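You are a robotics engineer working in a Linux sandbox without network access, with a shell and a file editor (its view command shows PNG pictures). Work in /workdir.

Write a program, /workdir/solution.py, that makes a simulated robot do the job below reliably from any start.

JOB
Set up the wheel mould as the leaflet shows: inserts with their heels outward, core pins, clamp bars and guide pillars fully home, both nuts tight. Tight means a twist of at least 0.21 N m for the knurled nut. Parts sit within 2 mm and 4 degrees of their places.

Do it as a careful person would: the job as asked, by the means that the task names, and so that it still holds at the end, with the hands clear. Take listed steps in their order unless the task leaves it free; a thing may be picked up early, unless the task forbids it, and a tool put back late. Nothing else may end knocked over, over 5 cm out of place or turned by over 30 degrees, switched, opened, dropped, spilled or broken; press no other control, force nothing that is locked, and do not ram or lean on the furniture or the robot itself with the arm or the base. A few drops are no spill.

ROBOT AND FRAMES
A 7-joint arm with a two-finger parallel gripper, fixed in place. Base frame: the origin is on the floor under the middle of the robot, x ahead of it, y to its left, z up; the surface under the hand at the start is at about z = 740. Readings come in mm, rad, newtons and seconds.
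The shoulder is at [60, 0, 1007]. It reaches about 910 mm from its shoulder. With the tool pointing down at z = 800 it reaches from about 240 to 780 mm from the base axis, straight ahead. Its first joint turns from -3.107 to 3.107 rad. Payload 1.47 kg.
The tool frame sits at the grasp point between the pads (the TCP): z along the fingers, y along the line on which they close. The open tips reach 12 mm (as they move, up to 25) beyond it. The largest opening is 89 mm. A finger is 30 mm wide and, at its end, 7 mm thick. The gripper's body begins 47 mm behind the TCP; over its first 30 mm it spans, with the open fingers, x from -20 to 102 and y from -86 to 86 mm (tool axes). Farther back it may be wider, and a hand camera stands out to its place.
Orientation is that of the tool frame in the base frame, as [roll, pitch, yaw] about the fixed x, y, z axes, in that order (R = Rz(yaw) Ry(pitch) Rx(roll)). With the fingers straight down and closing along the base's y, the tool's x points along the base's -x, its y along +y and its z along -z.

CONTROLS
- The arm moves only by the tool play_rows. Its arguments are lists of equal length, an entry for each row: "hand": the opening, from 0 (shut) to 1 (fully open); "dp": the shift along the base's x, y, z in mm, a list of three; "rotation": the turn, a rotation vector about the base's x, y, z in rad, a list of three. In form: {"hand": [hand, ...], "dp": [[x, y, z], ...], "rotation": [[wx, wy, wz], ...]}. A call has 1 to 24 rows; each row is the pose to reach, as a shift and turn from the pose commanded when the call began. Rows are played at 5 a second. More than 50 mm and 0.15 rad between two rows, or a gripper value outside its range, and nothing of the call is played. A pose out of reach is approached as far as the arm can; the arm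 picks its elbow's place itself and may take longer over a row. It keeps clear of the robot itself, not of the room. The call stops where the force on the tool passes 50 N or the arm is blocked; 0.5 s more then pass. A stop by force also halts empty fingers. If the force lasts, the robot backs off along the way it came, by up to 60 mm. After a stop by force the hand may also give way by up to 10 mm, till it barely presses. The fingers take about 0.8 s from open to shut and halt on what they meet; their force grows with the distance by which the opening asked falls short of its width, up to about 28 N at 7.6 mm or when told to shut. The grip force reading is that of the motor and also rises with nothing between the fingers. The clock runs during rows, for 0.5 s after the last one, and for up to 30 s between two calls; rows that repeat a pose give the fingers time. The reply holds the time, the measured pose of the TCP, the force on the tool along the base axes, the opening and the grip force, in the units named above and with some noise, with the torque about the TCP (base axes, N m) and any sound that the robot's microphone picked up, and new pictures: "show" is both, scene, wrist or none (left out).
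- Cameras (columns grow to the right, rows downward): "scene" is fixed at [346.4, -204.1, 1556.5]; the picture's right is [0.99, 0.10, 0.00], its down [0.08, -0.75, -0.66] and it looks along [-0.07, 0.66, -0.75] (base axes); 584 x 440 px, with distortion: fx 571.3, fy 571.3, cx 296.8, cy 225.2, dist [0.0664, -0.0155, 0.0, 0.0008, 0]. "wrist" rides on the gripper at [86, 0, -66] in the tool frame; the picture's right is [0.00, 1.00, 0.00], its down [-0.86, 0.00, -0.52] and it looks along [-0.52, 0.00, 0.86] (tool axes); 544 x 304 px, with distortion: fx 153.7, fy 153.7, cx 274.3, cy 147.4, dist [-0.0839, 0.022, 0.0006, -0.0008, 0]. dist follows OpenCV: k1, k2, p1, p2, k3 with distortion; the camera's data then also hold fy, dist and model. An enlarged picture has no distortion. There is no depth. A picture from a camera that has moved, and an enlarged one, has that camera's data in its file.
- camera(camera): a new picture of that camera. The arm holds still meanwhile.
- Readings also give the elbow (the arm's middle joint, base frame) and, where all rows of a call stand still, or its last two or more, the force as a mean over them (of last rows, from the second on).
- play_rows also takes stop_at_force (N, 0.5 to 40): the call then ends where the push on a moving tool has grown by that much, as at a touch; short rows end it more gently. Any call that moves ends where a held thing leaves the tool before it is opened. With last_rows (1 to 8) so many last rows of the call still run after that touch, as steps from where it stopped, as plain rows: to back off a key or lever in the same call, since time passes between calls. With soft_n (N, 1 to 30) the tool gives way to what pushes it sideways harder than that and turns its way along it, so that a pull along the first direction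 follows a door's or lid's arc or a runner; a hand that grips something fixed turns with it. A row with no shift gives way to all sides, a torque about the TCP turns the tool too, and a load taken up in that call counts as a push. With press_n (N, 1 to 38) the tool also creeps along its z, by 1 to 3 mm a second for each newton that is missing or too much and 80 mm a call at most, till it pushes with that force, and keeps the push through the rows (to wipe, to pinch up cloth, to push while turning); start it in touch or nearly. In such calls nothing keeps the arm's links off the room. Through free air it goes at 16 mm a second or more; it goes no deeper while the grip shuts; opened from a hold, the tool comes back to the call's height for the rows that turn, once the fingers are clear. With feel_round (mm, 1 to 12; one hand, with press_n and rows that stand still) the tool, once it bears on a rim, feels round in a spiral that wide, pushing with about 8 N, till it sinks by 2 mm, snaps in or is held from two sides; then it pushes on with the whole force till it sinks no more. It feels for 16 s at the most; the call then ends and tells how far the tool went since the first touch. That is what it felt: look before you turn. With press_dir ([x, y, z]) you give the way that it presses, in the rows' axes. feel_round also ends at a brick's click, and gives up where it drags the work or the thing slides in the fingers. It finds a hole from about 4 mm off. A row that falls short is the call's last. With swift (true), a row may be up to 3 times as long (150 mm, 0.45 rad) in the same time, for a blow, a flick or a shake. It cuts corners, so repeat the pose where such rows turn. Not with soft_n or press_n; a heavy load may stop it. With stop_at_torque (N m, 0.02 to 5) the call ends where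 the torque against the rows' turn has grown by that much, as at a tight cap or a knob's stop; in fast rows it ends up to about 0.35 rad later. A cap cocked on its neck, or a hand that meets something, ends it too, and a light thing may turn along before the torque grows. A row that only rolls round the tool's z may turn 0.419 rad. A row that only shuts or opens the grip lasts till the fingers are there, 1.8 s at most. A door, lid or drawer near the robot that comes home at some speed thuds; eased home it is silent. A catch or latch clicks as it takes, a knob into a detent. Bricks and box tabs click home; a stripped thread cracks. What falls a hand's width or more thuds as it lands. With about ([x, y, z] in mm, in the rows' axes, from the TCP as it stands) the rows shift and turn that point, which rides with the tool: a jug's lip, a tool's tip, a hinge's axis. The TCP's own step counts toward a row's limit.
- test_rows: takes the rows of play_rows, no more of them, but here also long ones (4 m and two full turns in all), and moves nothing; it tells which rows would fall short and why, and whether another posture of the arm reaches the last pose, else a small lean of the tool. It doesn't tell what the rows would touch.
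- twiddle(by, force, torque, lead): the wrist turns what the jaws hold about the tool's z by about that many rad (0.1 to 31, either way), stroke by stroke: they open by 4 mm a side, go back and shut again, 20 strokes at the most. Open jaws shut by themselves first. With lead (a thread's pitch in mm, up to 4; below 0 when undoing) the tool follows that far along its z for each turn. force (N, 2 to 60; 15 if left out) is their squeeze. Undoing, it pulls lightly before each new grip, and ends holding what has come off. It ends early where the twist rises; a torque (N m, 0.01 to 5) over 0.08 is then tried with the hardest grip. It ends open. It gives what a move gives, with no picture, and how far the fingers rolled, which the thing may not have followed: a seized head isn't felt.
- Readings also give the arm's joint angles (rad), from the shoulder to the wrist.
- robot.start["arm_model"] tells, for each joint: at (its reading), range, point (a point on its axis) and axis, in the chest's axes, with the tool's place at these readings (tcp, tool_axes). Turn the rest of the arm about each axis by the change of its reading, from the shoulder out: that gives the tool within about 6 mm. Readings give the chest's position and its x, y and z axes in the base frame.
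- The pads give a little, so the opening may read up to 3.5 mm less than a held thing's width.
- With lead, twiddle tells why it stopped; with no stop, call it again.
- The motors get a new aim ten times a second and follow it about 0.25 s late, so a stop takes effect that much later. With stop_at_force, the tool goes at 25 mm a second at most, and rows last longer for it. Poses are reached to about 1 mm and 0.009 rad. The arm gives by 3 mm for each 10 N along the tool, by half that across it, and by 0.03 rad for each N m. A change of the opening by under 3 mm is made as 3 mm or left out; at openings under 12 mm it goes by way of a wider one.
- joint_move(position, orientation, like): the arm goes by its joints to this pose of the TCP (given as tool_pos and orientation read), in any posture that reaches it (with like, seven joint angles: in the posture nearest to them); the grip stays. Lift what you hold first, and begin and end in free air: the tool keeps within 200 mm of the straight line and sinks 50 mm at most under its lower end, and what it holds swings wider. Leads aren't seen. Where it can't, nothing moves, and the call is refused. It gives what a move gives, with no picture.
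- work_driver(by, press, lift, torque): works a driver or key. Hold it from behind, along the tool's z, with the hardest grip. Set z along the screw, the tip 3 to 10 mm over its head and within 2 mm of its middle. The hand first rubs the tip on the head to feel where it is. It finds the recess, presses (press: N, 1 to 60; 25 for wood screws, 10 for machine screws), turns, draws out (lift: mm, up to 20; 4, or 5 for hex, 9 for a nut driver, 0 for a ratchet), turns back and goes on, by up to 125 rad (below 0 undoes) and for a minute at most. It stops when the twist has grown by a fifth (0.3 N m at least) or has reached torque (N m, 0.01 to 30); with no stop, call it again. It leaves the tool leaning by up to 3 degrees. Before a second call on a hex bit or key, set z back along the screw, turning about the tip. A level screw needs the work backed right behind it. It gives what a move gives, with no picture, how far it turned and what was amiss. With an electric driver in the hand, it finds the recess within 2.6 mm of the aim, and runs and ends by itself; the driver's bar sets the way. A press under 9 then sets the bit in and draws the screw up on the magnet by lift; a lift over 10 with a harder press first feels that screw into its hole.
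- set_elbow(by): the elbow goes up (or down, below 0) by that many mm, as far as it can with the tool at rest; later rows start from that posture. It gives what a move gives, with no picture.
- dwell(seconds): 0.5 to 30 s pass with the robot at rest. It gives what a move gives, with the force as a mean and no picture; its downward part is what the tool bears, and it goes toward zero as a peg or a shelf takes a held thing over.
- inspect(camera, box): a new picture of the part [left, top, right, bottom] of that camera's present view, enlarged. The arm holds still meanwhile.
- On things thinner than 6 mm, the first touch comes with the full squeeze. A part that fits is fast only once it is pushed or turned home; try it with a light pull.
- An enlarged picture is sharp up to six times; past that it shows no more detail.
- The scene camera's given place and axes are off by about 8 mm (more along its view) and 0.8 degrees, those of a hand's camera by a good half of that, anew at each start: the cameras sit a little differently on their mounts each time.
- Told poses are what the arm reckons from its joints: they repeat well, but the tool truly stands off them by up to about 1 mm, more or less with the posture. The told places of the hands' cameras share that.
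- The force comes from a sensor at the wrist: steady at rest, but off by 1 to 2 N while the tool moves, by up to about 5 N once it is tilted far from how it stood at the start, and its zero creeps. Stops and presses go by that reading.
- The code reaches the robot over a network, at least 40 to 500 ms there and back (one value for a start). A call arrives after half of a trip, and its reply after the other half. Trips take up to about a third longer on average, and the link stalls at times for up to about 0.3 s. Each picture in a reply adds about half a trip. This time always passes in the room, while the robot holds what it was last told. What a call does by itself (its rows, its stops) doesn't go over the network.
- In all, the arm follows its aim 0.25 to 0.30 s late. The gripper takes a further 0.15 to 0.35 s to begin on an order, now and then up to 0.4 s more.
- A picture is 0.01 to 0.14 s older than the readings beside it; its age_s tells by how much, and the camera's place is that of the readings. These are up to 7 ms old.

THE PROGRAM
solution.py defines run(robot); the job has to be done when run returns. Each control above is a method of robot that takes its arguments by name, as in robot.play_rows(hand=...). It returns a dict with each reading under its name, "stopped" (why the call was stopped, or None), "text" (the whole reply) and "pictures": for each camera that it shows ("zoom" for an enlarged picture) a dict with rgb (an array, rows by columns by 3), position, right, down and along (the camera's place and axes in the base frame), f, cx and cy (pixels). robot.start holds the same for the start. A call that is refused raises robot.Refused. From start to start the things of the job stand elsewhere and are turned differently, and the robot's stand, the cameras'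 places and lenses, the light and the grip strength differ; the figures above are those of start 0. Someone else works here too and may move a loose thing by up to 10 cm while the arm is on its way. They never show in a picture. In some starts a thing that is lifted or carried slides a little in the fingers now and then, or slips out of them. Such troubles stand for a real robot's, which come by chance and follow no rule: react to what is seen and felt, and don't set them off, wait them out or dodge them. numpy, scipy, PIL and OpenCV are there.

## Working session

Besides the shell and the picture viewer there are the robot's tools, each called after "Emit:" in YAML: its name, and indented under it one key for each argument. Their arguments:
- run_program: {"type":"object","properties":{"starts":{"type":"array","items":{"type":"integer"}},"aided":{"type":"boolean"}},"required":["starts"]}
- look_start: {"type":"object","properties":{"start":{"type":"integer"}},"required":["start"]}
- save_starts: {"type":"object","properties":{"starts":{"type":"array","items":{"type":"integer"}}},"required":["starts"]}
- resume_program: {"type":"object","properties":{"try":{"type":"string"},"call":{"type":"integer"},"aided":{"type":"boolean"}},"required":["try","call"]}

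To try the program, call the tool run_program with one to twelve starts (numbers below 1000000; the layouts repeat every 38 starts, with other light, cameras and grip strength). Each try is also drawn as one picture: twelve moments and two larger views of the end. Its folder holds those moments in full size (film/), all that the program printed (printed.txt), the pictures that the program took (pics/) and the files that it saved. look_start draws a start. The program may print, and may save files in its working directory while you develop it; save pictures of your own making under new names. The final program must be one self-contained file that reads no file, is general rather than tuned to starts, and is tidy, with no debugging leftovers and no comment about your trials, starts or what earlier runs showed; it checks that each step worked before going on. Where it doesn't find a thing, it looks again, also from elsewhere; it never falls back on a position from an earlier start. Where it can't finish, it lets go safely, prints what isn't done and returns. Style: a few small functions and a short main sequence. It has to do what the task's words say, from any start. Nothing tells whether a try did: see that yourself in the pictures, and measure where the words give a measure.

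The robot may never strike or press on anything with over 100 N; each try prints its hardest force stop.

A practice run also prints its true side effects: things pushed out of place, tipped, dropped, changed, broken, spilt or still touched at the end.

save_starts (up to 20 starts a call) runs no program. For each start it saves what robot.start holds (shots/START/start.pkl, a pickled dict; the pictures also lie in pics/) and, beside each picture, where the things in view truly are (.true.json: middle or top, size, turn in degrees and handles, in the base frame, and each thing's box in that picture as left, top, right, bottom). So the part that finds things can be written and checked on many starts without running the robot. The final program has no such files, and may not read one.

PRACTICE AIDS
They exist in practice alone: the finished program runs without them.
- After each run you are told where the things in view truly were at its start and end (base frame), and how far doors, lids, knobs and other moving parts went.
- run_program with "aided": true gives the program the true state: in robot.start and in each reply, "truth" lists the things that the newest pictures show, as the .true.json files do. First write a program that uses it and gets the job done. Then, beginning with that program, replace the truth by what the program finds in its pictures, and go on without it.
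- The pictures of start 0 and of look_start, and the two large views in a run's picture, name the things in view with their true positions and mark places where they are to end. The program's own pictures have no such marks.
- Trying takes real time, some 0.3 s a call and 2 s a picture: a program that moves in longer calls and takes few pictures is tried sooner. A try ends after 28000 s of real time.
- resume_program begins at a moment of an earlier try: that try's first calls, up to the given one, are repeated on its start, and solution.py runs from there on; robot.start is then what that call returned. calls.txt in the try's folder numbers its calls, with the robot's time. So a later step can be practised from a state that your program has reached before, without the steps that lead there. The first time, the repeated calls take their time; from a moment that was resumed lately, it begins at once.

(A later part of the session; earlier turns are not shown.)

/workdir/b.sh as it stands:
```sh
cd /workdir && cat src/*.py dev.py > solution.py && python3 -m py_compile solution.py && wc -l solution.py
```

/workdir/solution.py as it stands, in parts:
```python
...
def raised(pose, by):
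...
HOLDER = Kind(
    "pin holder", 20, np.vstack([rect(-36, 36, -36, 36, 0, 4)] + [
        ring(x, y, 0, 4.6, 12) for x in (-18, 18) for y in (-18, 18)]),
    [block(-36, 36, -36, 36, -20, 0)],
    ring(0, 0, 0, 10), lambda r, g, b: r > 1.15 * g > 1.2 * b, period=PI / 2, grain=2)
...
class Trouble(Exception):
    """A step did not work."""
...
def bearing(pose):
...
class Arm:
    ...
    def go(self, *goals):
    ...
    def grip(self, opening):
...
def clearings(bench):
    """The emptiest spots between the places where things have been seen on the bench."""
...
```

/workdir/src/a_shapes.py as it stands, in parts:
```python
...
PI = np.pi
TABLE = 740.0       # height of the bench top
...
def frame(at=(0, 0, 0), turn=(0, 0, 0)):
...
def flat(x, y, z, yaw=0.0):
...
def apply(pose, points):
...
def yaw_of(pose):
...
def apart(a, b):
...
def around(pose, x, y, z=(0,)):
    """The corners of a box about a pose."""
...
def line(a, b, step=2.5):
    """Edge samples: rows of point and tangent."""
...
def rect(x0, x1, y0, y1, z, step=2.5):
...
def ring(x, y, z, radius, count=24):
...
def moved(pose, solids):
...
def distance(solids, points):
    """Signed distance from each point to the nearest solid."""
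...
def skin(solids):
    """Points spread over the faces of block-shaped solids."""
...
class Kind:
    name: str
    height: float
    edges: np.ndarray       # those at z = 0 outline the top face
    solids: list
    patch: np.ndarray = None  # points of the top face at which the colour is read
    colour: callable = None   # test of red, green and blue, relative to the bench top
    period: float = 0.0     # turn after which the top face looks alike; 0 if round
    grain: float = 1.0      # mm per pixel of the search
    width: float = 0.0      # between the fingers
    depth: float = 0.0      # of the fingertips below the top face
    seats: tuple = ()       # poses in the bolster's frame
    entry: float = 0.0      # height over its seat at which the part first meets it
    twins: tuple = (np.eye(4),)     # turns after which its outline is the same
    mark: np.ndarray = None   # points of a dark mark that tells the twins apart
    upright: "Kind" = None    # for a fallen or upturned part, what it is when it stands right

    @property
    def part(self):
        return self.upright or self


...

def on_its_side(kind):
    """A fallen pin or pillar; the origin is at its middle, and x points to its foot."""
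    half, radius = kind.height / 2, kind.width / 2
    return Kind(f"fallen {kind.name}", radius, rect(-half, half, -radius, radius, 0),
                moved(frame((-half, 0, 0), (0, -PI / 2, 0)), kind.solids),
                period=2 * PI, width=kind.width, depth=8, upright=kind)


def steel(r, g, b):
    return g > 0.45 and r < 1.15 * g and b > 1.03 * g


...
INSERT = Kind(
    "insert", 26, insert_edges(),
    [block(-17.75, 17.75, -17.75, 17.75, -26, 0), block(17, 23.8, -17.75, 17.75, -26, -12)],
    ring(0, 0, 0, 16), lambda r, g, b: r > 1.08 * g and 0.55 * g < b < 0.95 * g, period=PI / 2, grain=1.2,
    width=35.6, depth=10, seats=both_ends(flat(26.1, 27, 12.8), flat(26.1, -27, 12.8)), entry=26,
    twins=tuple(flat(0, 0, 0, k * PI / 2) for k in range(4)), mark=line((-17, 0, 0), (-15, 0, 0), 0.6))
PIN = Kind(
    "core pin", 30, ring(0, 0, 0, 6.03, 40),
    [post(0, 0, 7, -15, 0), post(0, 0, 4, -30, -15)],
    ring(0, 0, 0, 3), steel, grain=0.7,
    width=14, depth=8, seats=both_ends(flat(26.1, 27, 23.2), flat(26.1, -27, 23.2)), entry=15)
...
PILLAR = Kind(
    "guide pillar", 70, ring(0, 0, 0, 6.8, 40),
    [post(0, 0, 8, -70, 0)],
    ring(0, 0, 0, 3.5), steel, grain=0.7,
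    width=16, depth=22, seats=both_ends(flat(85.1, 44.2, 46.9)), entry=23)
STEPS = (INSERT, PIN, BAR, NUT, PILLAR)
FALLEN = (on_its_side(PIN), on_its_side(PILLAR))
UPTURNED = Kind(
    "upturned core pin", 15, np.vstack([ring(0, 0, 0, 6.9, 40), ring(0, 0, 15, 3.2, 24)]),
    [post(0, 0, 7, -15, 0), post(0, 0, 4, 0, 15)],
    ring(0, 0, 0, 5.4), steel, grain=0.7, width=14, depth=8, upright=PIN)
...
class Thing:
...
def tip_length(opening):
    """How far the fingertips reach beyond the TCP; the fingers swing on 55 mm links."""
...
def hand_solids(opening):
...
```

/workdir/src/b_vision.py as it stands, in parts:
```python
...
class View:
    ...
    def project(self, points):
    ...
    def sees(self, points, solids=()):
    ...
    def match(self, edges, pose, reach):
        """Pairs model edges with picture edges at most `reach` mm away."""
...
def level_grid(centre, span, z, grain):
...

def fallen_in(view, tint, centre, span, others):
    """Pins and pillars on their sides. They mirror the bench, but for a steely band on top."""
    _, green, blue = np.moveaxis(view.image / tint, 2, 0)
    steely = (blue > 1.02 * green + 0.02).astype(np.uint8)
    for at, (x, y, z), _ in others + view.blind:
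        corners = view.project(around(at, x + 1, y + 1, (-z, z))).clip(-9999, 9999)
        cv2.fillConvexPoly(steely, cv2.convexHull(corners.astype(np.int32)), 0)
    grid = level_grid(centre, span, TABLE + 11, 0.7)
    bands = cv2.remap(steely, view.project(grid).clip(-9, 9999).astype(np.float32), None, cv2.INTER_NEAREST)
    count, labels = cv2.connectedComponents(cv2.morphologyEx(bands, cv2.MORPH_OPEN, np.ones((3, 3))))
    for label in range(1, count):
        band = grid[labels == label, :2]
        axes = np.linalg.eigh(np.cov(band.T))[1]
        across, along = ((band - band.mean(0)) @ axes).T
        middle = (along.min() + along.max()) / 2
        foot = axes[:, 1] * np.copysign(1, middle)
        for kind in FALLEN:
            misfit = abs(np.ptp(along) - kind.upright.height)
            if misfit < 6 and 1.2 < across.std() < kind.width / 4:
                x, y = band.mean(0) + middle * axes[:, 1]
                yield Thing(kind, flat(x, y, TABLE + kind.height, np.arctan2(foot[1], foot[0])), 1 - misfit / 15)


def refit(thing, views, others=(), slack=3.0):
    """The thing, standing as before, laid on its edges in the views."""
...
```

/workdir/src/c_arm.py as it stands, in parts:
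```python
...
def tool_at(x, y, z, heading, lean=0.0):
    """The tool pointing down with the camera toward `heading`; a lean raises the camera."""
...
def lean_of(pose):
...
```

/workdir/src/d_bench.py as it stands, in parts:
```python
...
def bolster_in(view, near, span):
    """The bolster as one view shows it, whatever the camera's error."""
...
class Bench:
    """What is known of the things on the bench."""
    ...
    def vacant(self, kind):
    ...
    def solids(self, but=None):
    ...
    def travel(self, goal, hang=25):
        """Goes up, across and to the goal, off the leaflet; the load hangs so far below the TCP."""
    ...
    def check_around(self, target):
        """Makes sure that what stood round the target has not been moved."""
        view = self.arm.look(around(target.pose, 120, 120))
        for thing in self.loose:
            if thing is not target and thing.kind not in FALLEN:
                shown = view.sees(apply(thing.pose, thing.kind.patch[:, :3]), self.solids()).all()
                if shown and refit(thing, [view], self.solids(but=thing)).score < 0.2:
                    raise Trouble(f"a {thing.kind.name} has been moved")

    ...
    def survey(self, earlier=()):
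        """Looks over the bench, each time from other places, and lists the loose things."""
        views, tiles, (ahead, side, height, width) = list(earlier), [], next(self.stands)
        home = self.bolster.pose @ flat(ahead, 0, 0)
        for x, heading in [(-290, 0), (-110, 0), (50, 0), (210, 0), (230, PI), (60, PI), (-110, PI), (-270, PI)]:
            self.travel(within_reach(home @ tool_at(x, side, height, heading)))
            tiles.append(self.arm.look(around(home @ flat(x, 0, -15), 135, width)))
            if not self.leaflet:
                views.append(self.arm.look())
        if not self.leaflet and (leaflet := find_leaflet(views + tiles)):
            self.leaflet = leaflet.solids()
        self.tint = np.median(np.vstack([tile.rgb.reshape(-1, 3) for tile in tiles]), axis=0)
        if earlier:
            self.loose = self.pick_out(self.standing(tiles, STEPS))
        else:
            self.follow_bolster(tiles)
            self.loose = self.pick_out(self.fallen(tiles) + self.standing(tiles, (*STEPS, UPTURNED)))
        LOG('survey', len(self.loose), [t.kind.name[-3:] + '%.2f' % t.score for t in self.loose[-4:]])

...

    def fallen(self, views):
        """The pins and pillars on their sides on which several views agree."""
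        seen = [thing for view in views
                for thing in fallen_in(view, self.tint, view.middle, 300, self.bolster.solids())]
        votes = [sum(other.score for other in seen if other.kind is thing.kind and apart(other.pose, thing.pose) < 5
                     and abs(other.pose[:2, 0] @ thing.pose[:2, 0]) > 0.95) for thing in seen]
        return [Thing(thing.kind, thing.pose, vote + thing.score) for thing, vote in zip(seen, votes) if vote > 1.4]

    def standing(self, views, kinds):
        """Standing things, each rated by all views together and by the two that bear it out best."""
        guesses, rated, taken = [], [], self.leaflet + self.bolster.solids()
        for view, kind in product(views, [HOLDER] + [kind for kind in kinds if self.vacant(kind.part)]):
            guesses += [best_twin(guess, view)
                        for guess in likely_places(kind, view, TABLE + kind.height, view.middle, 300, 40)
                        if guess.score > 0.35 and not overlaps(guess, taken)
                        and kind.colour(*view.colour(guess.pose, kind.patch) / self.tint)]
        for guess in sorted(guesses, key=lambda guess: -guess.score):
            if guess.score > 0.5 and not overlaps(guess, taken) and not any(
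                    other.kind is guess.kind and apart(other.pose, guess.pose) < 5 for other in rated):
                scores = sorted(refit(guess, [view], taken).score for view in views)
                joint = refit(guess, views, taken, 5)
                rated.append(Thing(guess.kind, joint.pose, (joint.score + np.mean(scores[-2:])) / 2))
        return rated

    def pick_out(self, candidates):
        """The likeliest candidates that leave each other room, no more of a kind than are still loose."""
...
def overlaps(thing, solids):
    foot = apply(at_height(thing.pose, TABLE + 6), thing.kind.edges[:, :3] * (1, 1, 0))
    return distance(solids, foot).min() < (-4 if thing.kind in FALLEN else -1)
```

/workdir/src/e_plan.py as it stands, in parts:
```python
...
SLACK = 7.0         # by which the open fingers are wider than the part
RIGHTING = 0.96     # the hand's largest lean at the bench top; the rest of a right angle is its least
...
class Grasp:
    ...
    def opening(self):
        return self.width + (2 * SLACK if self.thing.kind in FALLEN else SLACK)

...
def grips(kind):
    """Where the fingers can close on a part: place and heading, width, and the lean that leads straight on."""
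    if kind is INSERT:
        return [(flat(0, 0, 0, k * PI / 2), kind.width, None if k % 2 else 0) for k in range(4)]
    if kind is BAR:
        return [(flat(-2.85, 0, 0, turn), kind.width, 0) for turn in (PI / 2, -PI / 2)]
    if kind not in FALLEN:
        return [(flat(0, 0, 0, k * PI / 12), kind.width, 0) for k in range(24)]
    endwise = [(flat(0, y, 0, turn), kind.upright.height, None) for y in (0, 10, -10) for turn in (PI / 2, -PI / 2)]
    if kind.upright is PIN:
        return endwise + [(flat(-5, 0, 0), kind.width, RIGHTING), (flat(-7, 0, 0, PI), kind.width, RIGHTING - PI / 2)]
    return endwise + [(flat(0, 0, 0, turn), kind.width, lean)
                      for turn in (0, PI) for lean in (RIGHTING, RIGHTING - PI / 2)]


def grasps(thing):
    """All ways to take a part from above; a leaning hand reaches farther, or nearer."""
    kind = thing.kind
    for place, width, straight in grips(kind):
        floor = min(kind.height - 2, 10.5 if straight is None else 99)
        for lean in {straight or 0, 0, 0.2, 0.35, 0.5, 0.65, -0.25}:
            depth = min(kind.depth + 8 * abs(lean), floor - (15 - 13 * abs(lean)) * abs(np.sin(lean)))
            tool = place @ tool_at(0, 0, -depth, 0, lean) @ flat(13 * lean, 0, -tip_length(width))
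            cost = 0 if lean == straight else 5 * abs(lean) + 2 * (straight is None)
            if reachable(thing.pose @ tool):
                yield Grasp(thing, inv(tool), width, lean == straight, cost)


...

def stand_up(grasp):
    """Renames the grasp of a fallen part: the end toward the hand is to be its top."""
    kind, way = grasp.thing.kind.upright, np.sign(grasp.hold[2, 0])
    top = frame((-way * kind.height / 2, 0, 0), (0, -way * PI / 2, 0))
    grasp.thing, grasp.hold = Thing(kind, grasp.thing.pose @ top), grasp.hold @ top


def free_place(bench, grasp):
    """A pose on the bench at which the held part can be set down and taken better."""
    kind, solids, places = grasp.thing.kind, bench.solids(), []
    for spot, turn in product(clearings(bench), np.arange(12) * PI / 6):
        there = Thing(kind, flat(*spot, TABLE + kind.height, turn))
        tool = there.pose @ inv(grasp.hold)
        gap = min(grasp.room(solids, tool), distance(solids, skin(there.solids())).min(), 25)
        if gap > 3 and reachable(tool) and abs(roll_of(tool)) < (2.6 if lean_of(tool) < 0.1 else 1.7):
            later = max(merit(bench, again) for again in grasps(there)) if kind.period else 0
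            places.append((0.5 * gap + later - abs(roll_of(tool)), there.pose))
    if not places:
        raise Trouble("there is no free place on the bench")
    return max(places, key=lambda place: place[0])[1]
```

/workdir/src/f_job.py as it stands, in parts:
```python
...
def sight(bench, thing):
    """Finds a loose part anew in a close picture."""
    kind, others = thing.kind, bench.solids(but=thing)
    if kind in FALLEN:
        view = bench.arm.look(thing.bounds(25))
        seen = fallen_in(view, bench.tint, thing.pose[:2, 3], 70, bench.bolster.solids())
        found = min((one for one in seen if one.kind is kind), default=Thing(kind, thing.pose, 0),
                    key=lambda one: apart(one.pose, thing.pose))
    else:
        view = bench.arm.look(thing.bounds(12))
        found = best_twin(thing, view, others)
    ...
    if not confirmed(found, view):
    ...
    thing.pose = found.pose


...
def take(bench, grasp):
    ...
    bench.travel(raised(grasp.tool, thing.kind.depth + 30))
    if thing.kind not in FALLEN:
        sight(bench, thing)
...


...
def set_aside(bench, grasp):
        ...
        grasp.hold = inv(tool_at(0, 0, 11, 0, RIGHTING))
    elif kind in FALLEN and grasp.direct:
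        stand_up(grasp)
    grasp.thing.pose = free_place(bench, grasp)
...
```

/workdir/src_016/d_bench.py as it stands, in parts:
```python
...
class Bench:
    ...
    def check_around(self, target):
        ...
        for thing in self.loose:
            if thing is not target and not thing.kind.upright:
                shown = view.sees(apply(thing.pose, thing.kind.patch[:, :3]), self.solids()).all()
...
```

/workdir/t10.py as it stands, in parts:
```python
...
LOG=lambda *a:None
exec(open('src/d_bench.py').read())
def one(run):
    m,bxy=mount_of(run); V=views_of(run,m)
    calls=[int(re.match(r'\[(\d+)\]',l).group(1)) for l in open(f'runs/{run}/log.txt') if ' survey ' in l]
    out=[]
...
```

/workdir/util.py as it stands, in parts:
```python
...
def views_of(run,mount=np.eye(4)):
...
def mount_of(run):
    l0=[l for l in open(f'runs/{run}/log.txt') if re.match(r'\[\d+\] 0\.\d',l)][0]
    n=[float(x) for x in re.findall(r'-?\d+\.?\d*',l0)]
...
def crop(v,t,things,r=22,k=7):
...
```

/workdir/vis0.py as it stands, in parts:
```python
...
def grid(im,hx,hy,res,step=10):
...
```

View /workdir/v/a.png

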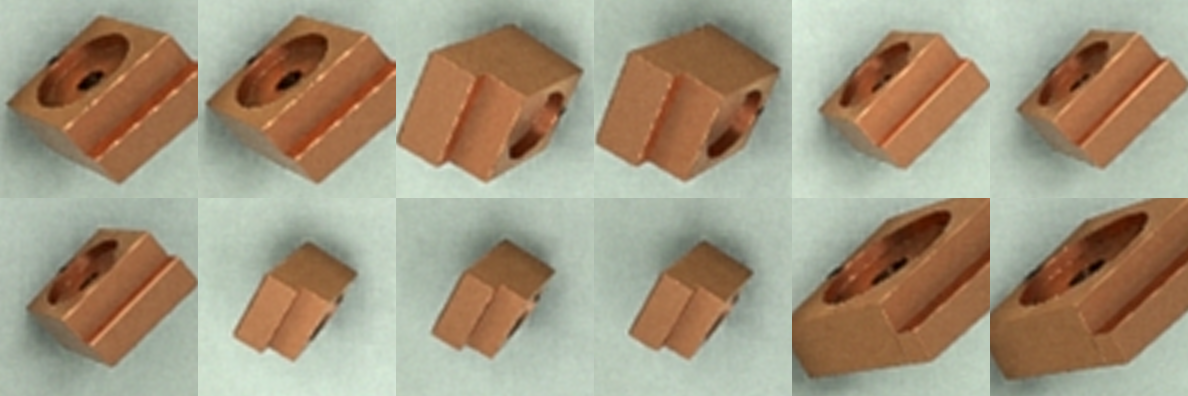

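```bash
cd /workdir && python3 - <<'EOF'
def sub(p,*pairs):
    s=open('src/'+p).read()
    for a,b in pairs:
        if isinstance(a,tuple): a=s[s.index(a[0]):s.index(a[1])]
        assert s.count(a)==1,(p,a,s.count(a))
        s=s.replace(a,b)
    open('src/'+p,'w').write(s)
sub('a_shapes.py',
 ('''    upright: "Kind" = None    # for a fallen or upturned part, what it is when it stands right
''','''    upright: "Kind" = None    # for a part that has fallen, what it is when it stands right
    better: tuple = ()      # the kinds that it becomes by a turn about y, each with its pose
'''),
 (('def on_its_side(kind):','def steel('),'''def on_its_side(kind, *ends):
    """A fallen pin or pillar; the origin is at its middle, and x points to its foot."""
    half, radius = kind.height / 2, kind.width / 2
    tops = [frame((-end * half, 0, 0), (0, -end * PI / 2, 0)) for end in ends]
    return Kind(f"fallen {kind.name}", radius, rect(-half, half, -radius, radius, 0), moved(tops[0], kind.solids),
                period=2 * PI, width=kind.width, depth=8, upright=kind, better=[(kind, top) for top in tops])


def tumbled_insert(yaw, pitch, by_way_of=None):
    """An insert on another face; the origin is at the middle of the top of its bounding box."""
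    profile = [(-17.75, -26), (-17.75, 0), (17.75, 0), (17.75, -12), (23.8, -12), (23.8, -26)]
    edges = [ring(0, 0, 0, 14.1, 36)]
    for (x, z), (next_x, next_z) in zip(profile, profile[1:] + profile[:1]):
        edges += [line((x, -17.75, z), (x, 17.75, z))]
        edges += [line((x, y, z), (next_x, y, next_z)) for y in (-17.75, 17.75)]
    turn = frame(turn=(0, pitch, 0)) @ flat(0, 0, 0, yaw)
    corners = apply(turn, skin(INSERT.solids))
    size = np.ptp(corners, axis=0)
    rest = frame(size * (0.5, 0.5, 0) - corners.max(0)) @ turn
    points, tangents = np.hsplit(np.vstack(edges), 2)
    better = (by_way_of, rest @ inv(by_way_of.better[0][1])) if by_way_of else (INSERT, rest)
    return Kind("tumbled insert", size[2], np.hstack([apply(rest, points), apply(turn, tangents)]),
                moved(rest, INSERT.solids), period=2 * PI, width=size[1], depth=size[2] - 10,
                upright=INSERT, better=[better])


def copper(r, g, b):
    return (r > 1.08 * g) & (0.55 * g < b) & (b < 0.95 * g)


'''),
 ('lambda r, g, b: r > 1.08 * g and 0.55 * g < b < 0.95 * g, period=PI / 2, grain=1.2,','copper, period=PI / 2, grain=1.2,'),
 ('FALLEN = (on_its_side(PIN), on_its_side(PILLAR))\n','''LYING = (on_its_side(PIN, 1), on_its_side(PILLAR, 1, -1))
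HEEL_UP, HEEL_DOWN = tumbled_insert(0, -PI / 2), tumbled_insert(0, PI / 2)
TUMBLED = (HEEL_UP, HEEL_DOWN, tumbled_insert(PI / 2, PI / 2), tumbled_insert(-PI / 2, PI / 2),
           tumbled_insert(0, PI, HEEL_UP), tumbled_insert(0, 2.04, HEEL_DOWN))
'''))
sub('b_vision.py',
 (('def fallen_in(view','        axes = np.linalg.eigh'),'''def blobs(view, mask, grid, others):
    """The patches of a mask of the view that no known solid covers, as points of a level grid."""
    mask = mask.astype(np.uint8)
    for at, (x, y, z), _ in others + view.blind:
        corners = view.project(around(at, x + 1, y + 1, (-z, z))).clip(-9999, 9999)
        cv2.fillConvexPoly(mask, cv2.convexHull(corners.astype(np.int32)), 0)
    mask = cv2.remap(mask, view.project(grid).clip(-9, 9999).astype(np.float32), None, cv2.INTER_NEAREST)
    count, labels = cv2.connectedComponents(cv2.morphologyEx(mask, cv2.MORPH_OPEN, np.ones((3, 3))))
    return [grid[labels == label, :2] for label in range(1, count)]


def lying_in(view, tint, centre, span, others):
    """Pins and pillars on their sides. They mirror the bench, but for a steely band on top."""
    _, green, blue = np.moveaxis(view.image / tint, 2, 0)
    for band in blobs(view, blue > 1.02 * green + 0.02, level_grid(centre, span, TABLE + 11, 0.7), others):
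'''),
 ('for kind in FALLEN:','for kind in LYING:'))
sub('d_bench.py',
 ('if thing is not target and thing.kind not in FALLEN:','if thing is not target and not thing.kind.upright:'),
 ('self.fallen(tiles) + self.standing(tiles, (*STEPS, UPTURNED)))','self.lying(tiles) + self.tumbled(tiles) + self.standing(tiles, (*STEPS, UPTURNED)))'),
 ('def fallen(self, views):','def lying(self, views):'),
 ('for thing in fallen_in(view','for thing in lying_in(view'),
 ('thing.kind in FALLEN','thing.kind in LYING'),
 ('    def standing(self','''    def tumbled(self, views):
        """Each copper patch that several views agree on, as the tumbled insert that suits it best."""
        taken, found = self.leaflet + self.bolster.solids(), []
        spots = [blob.mean(0) for view in views if self.vacant(INSERT)
                 for blob in blobs(view, copper(*np.moveaxis(view.image / self.tint, 2, 0)),
                                   level_grid(view.middle, 300, TABLE + 17, 1), taken) if 700 < len(blob) < 4000]
        for spot in spots:
            near = [other for other in spots if norm(other - spot) < 12]
            if len(near) > 1 and all(norm(thing.pose[:2, 3] - spot) > 25 for thing in found):
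                guesses = [Thing(kind, flat(*np.median(near, axis=0), TABLE + kind.height, yaw))
                           for kind, yaw in product(TUMBLED, np.arange(24) * PI / 12)]
                nearest = sorted(views, key=lambda view: apart(view.pose, guesses[0].pose))[:4]
                found.append(max((refit(guess, nearest, taken, 5) for guess in guesses), key=lambda seen: seen.score))
        return found

    def standing(self'''))
sub('e_plan.py',
 ('2 * SLACK if self.thing.kind in FALLEN else','2 * SLACK if self.thing.kind in LYING else'),
 (('    if kind not in FALLEN:','def grasps('),'''    if not kind.period:
        return [(flat(0, 0, 0, k * PI / 12), kind.width, 0) for k in range(24)]
    half = kind.edges[:, 0].max()
    found = [(flat(0, y, 0, turn), 2 * half, None) for y in (0, 10, -10) for turn in (PI / 2, -PI / 2)]
    for turn, lean in product((0, PI), (RIGHTING, RIGHTING - PI / 2)):
        place = flat(0, 0, 0, turn) @ flat(np.sign(lean) * min(0, half - 22), 0, 0)
        if any(lean_of(inv(pose) @ place @ tool_at(0, 0, 0, 0, lean)) < RIGHTING + 0.01 for _, pose in kind.better):
            found.append((place, kind.width, lean))
    return found


'''),
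 (('def stand_up(grasp)','def free_place'),'''def turn_up(grasp):
    """Renames the grasp of a fallen part: the side toward the hand is to be its top."""
    kind, pose = min(grasp.thing.kind.better, key=lambda better: lean_of(inv(grasp.hold @ better[1])))
    grasp.thing, grasp.hold = Thing(kind, grasp.thing.pose @ pose), grasp.hold @ pose


'''))
sub('f_job.py',
 ('    if kind in FALLEN:\n        view = bench','    if kind in LYING:\n        view = bench'),
 ('seen = fallen_in(','seen = lying_in('),
 ('if thing.kind not in FALLEN:','if thing.kind not in LYING:'),
 ('    elif kind in FALLEN and grasp.direct:\n        stand_up(grasp)','    elif kind.upright and grasp.direct:\n        turn_up(grasp)'))
EOF
cat > t11.py <<'EOF'
from util import *
for k in TUMBLED+LYING:
    print(k.name,round(k.height,1),round(k.width,1),round(2*k.edges[:,0].max(),1))
    t=Thing(k,flat(450,0,TABLE+k.height,0))
    for place,w,straight in grips(k):
        if straight is None: continue
        lean=straight; floor=k.height-2
        depth = min(k.depth + 8 * abs(lean), floor - (15 - 13 * abs(lean)) * abs(np.sin(lean)))
        tool = place @ tool_at(0, 0, -depth, 0, lean) @ flat(13 * lean, 0, -tip_length(w))
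        g=Grasp(Thing(k,t.pose),inv(tool),w,True,0); H=skin(hand_solids(w+7))
        low=apply(g.tool,H)[:,2].min()-TABLE; palm=distance(t.solids(),apply(g.tool,H)).min()
        turn_up(g); g.thing.pose=flat(450,0,TABLE+g.thing.kind.height)
        print('   ',round(yaw_of(place),2),round(lean,2),'low',round(low,1),'hand gap',round(palm,1),'->',g.thing.kind.name,round(g.thing.kind.height,1),'lean',round(np.arctan2(g.tool[2,0],-g.tool[2,2]),2),'low',round(apply(g.tool,H)[:,2].min()-TABLE,1))
EOF
python3 t11.py
cat > t9.py <<'EOF'
from util import *
LOG=lambda *a:None
exec(open('src/d_bench.py').read())
run=sys.argv[1]
m,bxy=mount_of(run); V=views_of(run,m)
calls=[int(re.match(r'\[(\d+)\]',l).group(1)) for l in open(f'runs/{run}/log.txt') if ' survey ' in l]
ims=[]
for c in calls[int(sys.argv[2]):int(sys.argv[3])]:
    tiles=[v for v in V if v.call<=c and v.n=='inspect'][-8:]
    B=Bench.__new__(Bench); B.leaflet=[]; B.filled=[]; B.loose=[]; B.felt=[]
    B.bolster=max((bolster_in(v,flat(*bxy,767.2),150) for v in tiles),key=lambda t:t.score)
    B.tint=np.median(np.vstack([t.rgb.reshape(-1,3) for t in tiles]),axis=0)
    t0=time.time(); cs=B.tumbled(tiles); print(c,'time',round(time.time()-t0,1))
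    for t in cs:
        print('   ',TUMBLED.index(t.kind),round(t.score,2),t.pose[:2,3].round(1),round(np.degrees(yaw_of(t.pose))))
        vs=sorted((v for v in tiles if v.sees(t.pose[None,:3,3])[0]),key=lambda v:apart(v.pose,t.pose))[:3]
        if t.score>0.5 and len(vs)==3: ims.append(np.hstack([crop(v,t,[t],r=33,k=3) for v in vs]))
    print('    up',[(round(float(t.score),2),t.pose[:2,3].round().tolist()) for t in B.standing(tiles,(INSERT,)) if t.kind is INSERT and t.score>0.5])
ims+=[ims[0]*0]*(len(ims)%2)
cv2.imwrite('v/a.png',np.vstack([np.hstack(ims[i:i+2]) for i in range(0,len(ims),2)]))
EOF
export OMP_NUM_THREADS=1 OPENBLAS_NUM_THREADS=1; python3 t9.py 017_start18 0 4
```

```text
tumbled insert 41.6 35.5 26.0
    -0.0 0.96 low 2.4 hand gap 3.5 -> insert 26 lean -0.61 low 6.8
    3.14 -0.61 low 2.6 hand gap 3.5 -> insert 26 lean 0.96 low 3.6
tumbled insert 41.6 35.5 26.0
    -0.0 -0.61 low 2.6 hand gap 3.5 -> insert 26 lean 0.96 low 3.6
    3.14 0.96 low 2.4 hand gap 3.5 -> insert 26 lean -0.61 low 6.8
tumbled insert 35.5 41.6 26.0
    -0.0 -0.61 low 2.7 hand gap 3.5 -> insert 26 lean 0.96 low 3.7
    3.14 0.96 low 2.5 hand gap 3.5 -> insert 26 lean -0.61 low 7.0
tumbled insert 35.5 41.6 26.0
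    -0.0 -0.61 low 2.7 hand gap 3.5 -> insert 26 lean 0.96 low 3.7
    3.14 0.96 low 2.5 hand gap 3.5 -> insert 26 lean -0.61 low 7.0
tumbled insert 26.0 35.5 41.6
    -0.0 0.96 low 2.4 hand gap 3.5 -> tumbled insert 41.6 lean -0.61 low 6.8
    3.14 -0.61 low 2.6 hand gap 3.5 -> tumbled insert 41.6 lean 0.96 low 3.6
tumbled insert 43.4 35.5 42.0
    -0.0 -0.61 low 2.6 hand gap 3.5 -> tumbled insert 41.6 lean -0.14 low 9.4
    3.14 0.96 low 2.4 hand gap 3.5 -> tumbled insert 41.6 lean 0.49 low 7.3
fallen core pin 7.0 14 30.0
    -0.0 0.96 low 2.0 hand gap 3.5 -> core pin 30 lean -0.61 low 6.2
    3.14 -0.61 low 2.0 hand gap 3.5 -> core pin 30 lean 0.96 low 3.2
fallen guide pillar 8.0 16 70.0
    -0.0 0.96 low 2.0 hand gap 3.5 -> guide pillar 70 lean -0.61 low 19.3
    -0.0 -0.61 low 2.0 hand gap 3.5 -> guide pillar 70 lean 0.96 low 16.2
    3.14 0.96 low 2.0 hand gap 3.5 -> guide pillar 70 lean -0.61 low 19.3
    3.14 -0.61 low 2.0 hand gap 3.5 -> guide pillar 70 lean 0.96 low 16.2
37 time 19.5
    4 0.73 [ 99.5 464.3] -161
    4 0.66 [201.  560.8] -163
    5 0.52 [222.9 762.5] -130
    4 0.57 [225.4 391.4] 92
    4 0.44 [508.5 352.6] -135
    up [(0.89, [97.0, 464.0]), (0.81, [225.0, 394.0]), (0.83, [198.0, 560.0]), (0.8, [223.0, 762.0])]
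164 time 4.2
    0 0.73 [252.7 762.4] 8
    up [(0.51, [695.0, 461.0])]
193 time 3.9
    0 0.77 [252.4 761.8] 8
    up [(0.5, [694.0, 431.0])]
216 time 7.6
    5 0.45 [255.2 762.7] 165
    1 0.36 [507.6 352.8] 136
    up []
```

View /workdir/v/a.png

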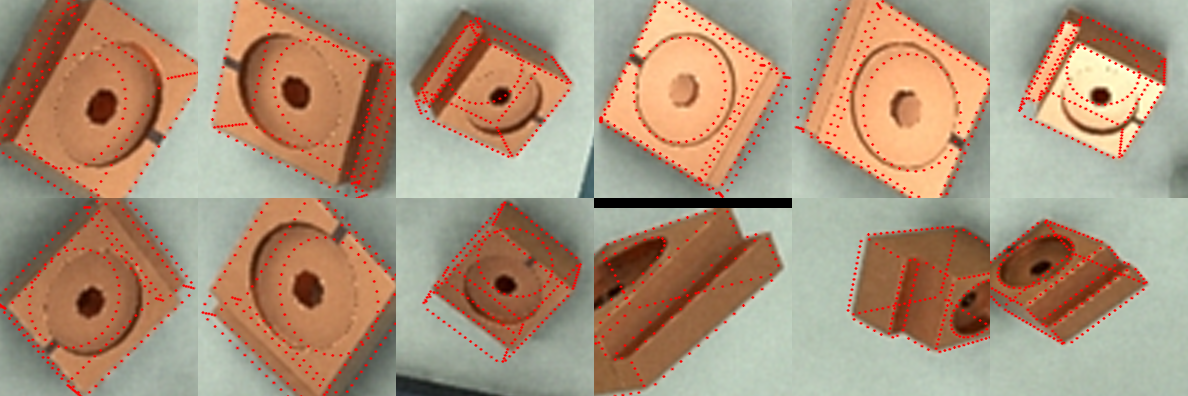

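```bash
cd /workdir && python3 - <<'EOF'
def sub(p,*pairs):
    s=open('src/'+p).read()
    for a,b in pairs:
        if isinstance(a,tuple): a=s[s.index(a[0]):s.index(a[1])]
        assert s.count(a)==1,(p,a,s.count(a))
        s=s.replace(a,b)
    open('src/'+p,'w').write(s)
sub('d_bench.py',
 ('''            self.loose = self.pick_out(self.lying(tiles) + self.tumbled(tiles) + self.standing(tiles, (*STEPS, UPTURNED)))
''','''            standing = self.standing(tiles, (*STEPS, UPTURNED))
            sure = [thing for thing in standing if thing.kind in (INSERT, HOLDER) and thing.score > 0.7]
            self.loose = self.pick_out(standing + self.lying(tiles) + self.tumbled(tiles, sure))
'''),
 ('def tumbled(self, views):\n        """Each copper patch that several views agree on, as the tumbled insert that suits it best."""',
  'def tumbled(self, views, known):\n        """Each unknown copper patch that several views show, as the tumbled insert that suits it best."""'),
 ('> 25 for thing in found):','> 25 for thing in known + found):'),
 ('        return found\n\n    def standing',"        LOG('tumbled', [(TUMBLED.index(t.kind), round(float(t.score), 2), t.pose[:2, 3].round().tolist()) for t in found])\n        return found\n\n    def standing"))
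EOF
cat > exp2.py <<'EOF'

_take = take
_rng = np.random.default_rng(int(_time.time()))
DROPS = [1, 1, 1]
STEPS_ALL = STEPS
def take(bench, grasp):
    _take(bench, grasp)
    arm, kind = bench.arm, grasp.thing.kind
    if kind is INSERT and DROPS and not any(t.kind.upright for t in bench.loose):
        DROPS.pop()
        spot = next(clearings(bench))
        mode = _rng.integers(4)
        b = bearing(flat(*spot, 0))
        tool = tool_at(*spot, TABLE + 50, b)
        tool = tool @ frame(turn=[(0, 1.05, 0), (1.0, 0, 0), (0, 1.05, 0), (0, 0.5, 0)][mode])
        tool = raised(tool, [0, 25, 60, 70][mode])
        LOG('DROP', mode)
        bench.travel(tool, 60)
        arm.grip(70); arm.go(raised(arm.aim, 50)); arm.grip(0)
        raise Trouble('deliberate drop')
_fit_all = fit_all
def fit_all(bench, kind):
    if kind is INSERT:
        try: _fit_all(bench, kind)
        except Trouble as e: LOG('AGAIN', e); _fit_all(bench, kind)
EOF
sh b.sh && cat exp2.py >> solution.py
```

```text
1352 solution.py
```

Emit:
run_program:
  starts: [18,0,3,5,8,10]

```text
start 18: the program ran to its end; ended at 730 s after 400 calls; force stops 0; side effects: none; picture: runs/018_start18/film.png
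truly, at the start (base frame, mm): cavity insert middle [226.0, 763.0, 753.0], turned 52.0 degrees; core pin middle [465.0, 296.0, 755.0], turned 118.0 degrees; cavity insert middle [201.0, 560.0, 753.0], turned 17.0 degrees; core pin middle [427.0, 172.0, 755.0], turned -73.0 degrees; cavity insert middle [225.0, 391.0, 753.0], turned -89.0 degrees; core pin middle [393.0, 305.0, 755.0], turned 81.0 degrees; cavity insert middle [99.0, 464.0, 753.0], turned 19.0 degrees; core pin middle [327.0, 273.0, 755.0], turned 128.0 degrees; clamp bar middle [145.0, 636.0, 746.0], turned -50.0 degrees; guide pillar middle [162.0, 408.0, 775.0], turned -7.0 degrees; clamp bar middle [258.0, 326.0, 746.0], turned 121.0 degrees; guide pillar middle [139.0, 571.0, 775.0], turned -50.0 degrees; knurled nut middle [497.0, 221.0, 747.0], turned 66.0 degrees; knurled nut middle [438.0, 240.0, 747.0], turned 83.0 degrees; mould bolster middle [359.0, 458.0, 767.0], turned -45.0 degrees
truly, at the end (base frame, mm): cavity insert middle [393.0, 452.0, 767.0], turned -45.0 degrees; core pin middle [465.0, 296.0, 755.0], turned 118.0 degrees; cavity insert middle [352.0, 493.0, 767.0], turned 135.0 degrees; core pin middle [427.0, 172.0, 755.0], turned -73.0 degrees; cavity insert middle [355.0, 413.0, 767.0], turned -45.0 degrees; core pin middle [393.0, 305.0, 755.0], turned 81.0 degrees; cavity insert middle [314.0, 454.0, 767.0], turned 135.0 degrees; core pin middle [327.0, 273.0, 755.0], turned 128.0 degrees; clamp bar middle [145.0, 636.0, 746.0], turned -50.0 degrees; guide pillar middle [162.0, 408.0, 775.0], turned -7.0 degrees; clamp bar middle [258.0, 326.0, 746.0], turned 121.0 degrees; guide pillar middle [139.0, 571.0, 775.0], turned -50.0 degrees; knurled nut middle [497.0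, 221.0, 747.0], turned 66.0 degrees; knurled nut middle [438.0, 240.0, 747.0], turned 83.0 degrees; mould bolster middle [359.0, 458.0, 767.0], turned -45.0 degrees; mould leaflet middle [568.0, 562.0, 873.0], turned -37.0 degrees
The wheel mould is set up.
real 563 calls 400

start 0: the program ran to its end; ended at 1696 s after 687 calls; force stops 0; side effects: none; picture: runs/018_start0/film.png
truly, at the start (base frame, mm): cavity insert middle [216.0, 623.0, 753.0], turned -172.0 degrees; core pin middle [397.0, 193.0, 755.0], turned 119.0 degrees; cavity insert middle [179.0, 508.0, 753.0], turned 107.0 degrees; core pin middle [368.0, 271.0, 755.0], turned -170.0 degrees; cavity insert middle [135.0, 669.0, 753.0], turned -144.0 degrees; core pin middle [462.0, 200.0, 755.0], turned -81.0 degrees; cavity insert middle [59.0, 424.0, 753.0], turned 33.0 degrees; core pin middle [322.0, 164.0, 755.0], turned -140.0 degrees; clamp bar middle [125.0, 385.0, 746.0], turned 141.0 degrees; guide pillar middle [117.0, 471.0, 775.0], turned -82.0 degrees; clamp bar middle [231.0, 280.0, 746.0], turned 133.0 degrees; guide pillar middle [13.0, 466.0, 775.0], turned -10.0 degrees; knurled nut middle [283.0, 213.0, 747.0], turned 117.0 degrees; knurled nut middle [583.0, 284.0, 747.0], turned 136.0 degrees; mould bolster middle [323.0, 423.0, 767.0], turned -45.0 degrees; red tape gun middle [-125.0, 702.0, 769.0], turned -25.0 degrees
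truly, at the end (base frame, mm): cavity insert middle [8.0, 622.0, 758.0], turned -78.0 degrees; core pin middle [397.0, 193.0, 755.0], turned 119.0 degrees; cavity insert middle [278.0, 419.0, 767.0], turned 135.0 degrees; core pin middle [368.0, 271.0, 755.0], turned -170.0 degrees; cavity insert middle [319.0, 377.0, 767.0], turned -45.0 degrees; core pin middle [462.0, 200.0, 755.0], turned -81.0 degrees; cavity insert middle [316.0, 457.0, 767.0], turned 135.0 degrees; core pin middle [322.0, 164.0, 755.0], turned -140.0 degrees; clamp bar middle [125.0, 385.0, 746.0], turned 141.0 degrees; guide pillar middle [117.0, 471.0, 775.0], turned -82.0 degrees; clamp bar middle [231.0, 280.0, 746.0], turned 133.0 degrees; guide pillar middle [13.0, 466.0, 775.0], turned -10.0 degrees; knurled nut middle [283.0, 213.0, 747.0], turned 117.0 degrees; knurled nut middle [583.0, 284.0, 747.0], turned 136.0 degrees; mould bolster middle [323.0, 423.0, 767.0], turned -45.0 degrees; core pin holder middle [491.0, 301.0, 750.0], turned -45.0 degrees
Stopped, as no way was found to fit the insert. Not fitted: 1 x insert, 4 x core pin, 2 x clamp bar, 2 x knurled nut, 2 x guide pillar
real 1164 calls 687

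start 3: the program ran to its end; ended at 820 s after 390 calls; force stops 0; side effects: none; picture: runs/018_start3/film.png
truly, at the start (base frame, mm): cavity insert middle [315.0, 377.0, 753.0], turned 75.0 degrees; core pin middle [427.0, -176.0, 755.0], turned 177.0 degrees; cavity insert middle [436.0, 224.0, 753.0], turned 39.0 degrees; core pin middle [599.0, 178.0, 755.0], turned 43.0 degrees; cavity insert middle [556.0, 299.0, 753.0], turned -13.0 degrees; core pin middle [361.0, -45.0, 755.0], turned -179.0 degrees; cavity insert middle [297.0, 231.0, 753.0], turned 34.0 degrees; core pin middle [607.0, -73.0, 755.0], turned -116.0 degrees; clamp bar middle [333.0, -124.0, 746.0], turned 72.0 degrees; guide pillar middle [263.0, 172.0, 775.0], turned -88.0 degrees; clamp bar middle [318.0, 100.0, 746.0], turned -118.0 degrees; guide pillar middle [411.0, 298.0, 775.0], turned -89.0 degrees; knurled nut middle [373.0, 16.0, 747.0], turned 145.0 degrees; knurled nut middle [418.0, -101.0, 747.0], turned 79.0 degrees; mould bolster middle [478.0, 70.0, 767.0], turned -90.0 degrees; core pin holder middle [510.0, -135.0, 750.0], turned -90.0 degrees
truly, at the end (base frame, mm): cavity insert middle [443.0, 99.0, 767.0], turned 90.0 degrees; cavity insert middle [497.0, 41.0, 767.0], turned -90.0 degrees; core pin middle [599.0, 178.0, 755.0], turned 43.0 degrees; cavity insert middle [497.0, 99.0, 767.0], turned 90.0 degrees; core pin middle [361.0, -45.0, 755.0], turned -179.0 degrees; cavity insert middle [443.0, 41.0, 767.0], turned -91.0 degrees; core pin middle [607.0, -73.0, 755.0], turned -116.0 degrees; clamp bar middle [333.0, -124.0, 746.0], turned 72.0 degrees; guide pillar middle [263.0, 172.0, 775.0], turned -88.0 degrees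; clamp bar middle [318.0, 100.0, 746.0], turned -118.0 degrees; guide pillar middle [411.0, 298.0, 775.0], turned -89.0 degrees; knurled nut middle [373.0, 16.0, 747.0], turned 145.0 degrees; knurled nut middle [418.0, -101.0, 747.0], turned 79.0 degrees; mould bolster middle [478.0, 70.0, 767.0], turned -90.0 degrees; core pin holder middle [510.0, -135.0, 750.0], turned -90.0 degrees; mould leaflet middle [760.0, 16.0, 873.0], turned -96.0 degrees
The wheel mould is set up.
real 602 calls 391

start 5: the program ran to its end; ended at 748 s after 332 calls; force stops 1, the hardest at 50 N; side effects: none; picture: runs/018_start5/film.png
truly, at the start (base frame, mm): cavity insert middle [268.0, 293.0, 753.0], turned 27.0 degrees; core pin middle [583.0, 205.0, 755.0], turned 35.0 degrees; cavity insert middle [235.0, 521.0, 753.0], turned 25.0 degrees; core pin middle [405.0, 239.0, 755.0], turned -146.0 degrees; cavity insert middle [202.0, 377.0, 753.0], turned -113.0 degrees; core pin middle [666.0, 303.0, 755.0], turned -138.0 degrees; cavity insert middle [110.0, 546.0, 753.0], turned 101.0 degrees; core pin middle [265.0, 180.0, 755.0], turned -65.0 degrees; clamp bar middle [219.0, 252.0, 746.0], turned -140.0 degrees; guide pillar middle [122.0, 322.0, 775.0], turned -58.0 degrees; clamp bar middle [493.0, 155.0, 746.0], turned -101.0 degrees; guide pillar middle [221.0, 431.0, 775.0], turned -41.0 degrees; knurled nut middle [374.0, 164.0, 747.0], turned 23.0 degrees; knurled nut middle [696.0, 340.0, 747.0], turned -127.0 degrees; mould bolster middle [359.0, 387.0, 767.0], turned -45.0 degrees; mould leaflet middle [490.0, 594.0, 873.0], turned -50.0 degrees
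truly, at the end (base frame, mm): cavity insert middle [313.0, 383.0, 767.0], turned 135.0 degrees; core pin middle [583.0, 205.0, 755.0], turned 35.0 degrees; cavity insert middle [352.0, 421.0, 767.0], turned 135.0 degrees; core pin middle [405.0, 239.0, 755.0], turned -146.0 degrees; cavity insert middle [355.0, 342.0, 767.0], turned -45.0 degrees; core pin middle [666.0, 303.0, 755.0], turned -138.0 degrees; cavity insert middle [393.0, 381.0, 767.0], turned -45.0 degrees; core pin middle [265.0, 180.0, 755.0], turned -65.0 degrees; clamp bar middle [219.0, 252.0, 746.0], turned -140.0 degrees; guide pillar middle [122.0, 356.0, 748.0], turned 0.0 degrees; clamp bar middle [493.0, 155.0, 746.0], turned -101.0 degrees; guide pillar middle [222.0, 429.0, 775.0], turned -43.0 degrees; knurled nut middle [374.0, 164.0, 747.0], turned 23.0 degrees; knurled nut middle [696.0, 340.0, 747.0], turned -127.0 degrees; mould bolster middle [359.0, 387.0, 767.0], turned -45.0 degrees; core pin holder middle [527.0, 265.0, 750.0], turned -45.0 degrees
The wheel mould is set up.
real 574 calls 332

start 8: the program ran to its end; ended at 619 s after 338 calls; force stops 0; side effects: none; picture: runs/018_start8/film.png
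truly, at the start (base frame, mm): cavity insert middle [321.0, 386.0, 753.0], turned -41.0 degrees; core pin middle [379.0, 309.0, 755.0], turned 143.0 degrees; cavity insert middle [177.0, 779.0, 753.0], turned -15.0 degrees; core pin middle [419.0, 603.0, 755.0], turned -166.0 degrees; cavity insert middle [80.0, 588.0, 753.0], turned 72.0 degrees; core pin middle [343.0, 332.0, 755.0], turned -108.0 degrees; cavity insert middle [124.0, 482.0, 753.0], turned -39.0 degrees; core pin middle [326.0, 285.0, 755.0], turned 58.0 degrees; clamp bar middle [253.0, 359.0, 746.0], turned 39.0 degrees; guide pillar middle [186.0, 543.0, 775.0], turned -24.0 degrees; clamp bar middle [457.0, 362.0, 746.0], turned -50.0 degrees; guide pillar middle [205.0, 459.0, 775.0], turned -68.0 degrees; knurled nut middle [403.0, 204.0, 747.0], turned 138.0 degrees; knurled nut middle [591.0, 293.0, 747.0], turned 165.0 degrees; mould bolster middle [394.0, 493.0, 767.0], turned -45.0 degrees
truly, at the end (base frame, mm): cavity insert middle [428.0, 486.0, 767.0], turned -45.0 degrees; core pin middle [379.0, 309.0, 755.0], turned 143.0 degrees; cavity insert middle [387.0, 528.0, 767.0], turned 135.0 degrees; core pin middle [419.0, 603.0, 755.0], turned -166.0 degrees; cavity insert middle [349.0, 489.0, 767.0], turned 135.0 degrees; core pin middle [343.0, 332.0, 755.0], turned -108.0 degrees; cavity insert middle [390.0, 448.0, 767.0], turned -45.0 degrees; core pin middle [326.0, 285.0, 755.0], turned 58.0 degrees; clamp bar middle [253.0, 359.0, 746.0], turned 39.0 degrees; guide pillar middle [186.0, 543.0, 775.0], turned -24.0 degrees; clamp bar middle [457.0, 362.0, 746.0], turned -50.0 degrees; guide pillar middle [205.0, 459.0, 775.0], turned -68.0 degrees; knurled nut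 middle [403.0, 204.0, 747.0], turned 138.0 degrees; knurled nut middle [591.0, 293.0, 747.0], turned 165.0 degrees; mould bolster middle [394.0, 493.0, 767.0], turned -45.0 degrees; core pin holder middle [562.0, 371.0, 750.0], turned -45.0 degrees
The wheel mould is set up.
real 471 calls 337

start 10: the program ran to its end; ended at 630 s after 329 calls; force stops 0; side effects: none; picture: runs/018_start10/film.png
truly, at the start (base frame, mm): cavity insert middle [420.0, 238.0, 753.0], turned 104.0 degrees; core pin middle [726.0, 184.0, 755.0], turned 153.0 degrees; cavity insert middle [439.0, 111.0, 753.0], turned -54.0 degrees; core pin middle [677.0, 44.0, 755.0], turned 120.0 degrees; cavity insert middle [744.0, 74.0, 753.0], turned -85.0 degrees; core pin middle [728.0, -8.0, 755.0], turned 61.0 degrees; cavity insert middle [537.0, 476.0, 753.0], turned 61.0 degrees; core pin middle [554.0, -29.0, 755.0], turned 67.0 degrees; clamp bar middle [520.0, 221.0, 746.0], turned 7.0 degrees; guide pillar middle [598.0, 395.0, 775.0], turned -122.0 degrees; clamp bar middle [461.0, 33.0, 746.0], turned 65.0 degrees; guide pillar middle [426.0, 385.0, 775.0], turned -85.0 degrees; knurled nut middle [751.0, 232.0, 747.0], turned 17.0 degrees; knurled nut middle [530.0, -102.0, 747.0], turned -127.0 degrees; mould bolster middle [628.0, 170.0, 767.0], turned -90.0 degrees
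truly, at the end (base frame, mm): cavity insert middle [593.0, 199.0, 767.0], turned 90.0 degrees; core pin middle [726.0, 184.0, 755.0], turned 153.0 degrees; cavity insert middle [647.0, 199.0, 767.0], turned 90.0 degrees; core pin middle [677.0, 44.0, 755.0], turned 120.0 degrees; cavity insert middle [593.0, 141.0, 767.0], turned -90.0 degrees; core pin middle [728.0, -8.0, 755.0], turned 61.0 degrees; cavity insert middle [647.0, 141.0, 767.0], turned -90.0 degrees; core pin middle [554.0, -29.0, 755.0], turned 67.0 degrees; clamp bar middle [520.0, 221.0, 746.0], turned 7.0 degrees; guide pillar middle [654.0, 409.0, 748.0], turned -72.0 degrees; clamp bar middle [461.0, 33.0, 746.0], turned 65.0 degrees; guide pillar middle [426.0, 385.0, 775.0], turned -86.0 degrees; knurled nut middle [751.0, 232.0, 747.0], turned 17.0 degrees; knurled nut middle [530.0, -102.0, 747.0], turned -127.0 degrees; mould bolster middle [628.0, 170.0, 767.0], turned -90.0 degrees; core pin holder middle [660.0, -35.0, 750.0], turned -90.0 degrees
The wheel mould is set up.
real 510 calls 330
```

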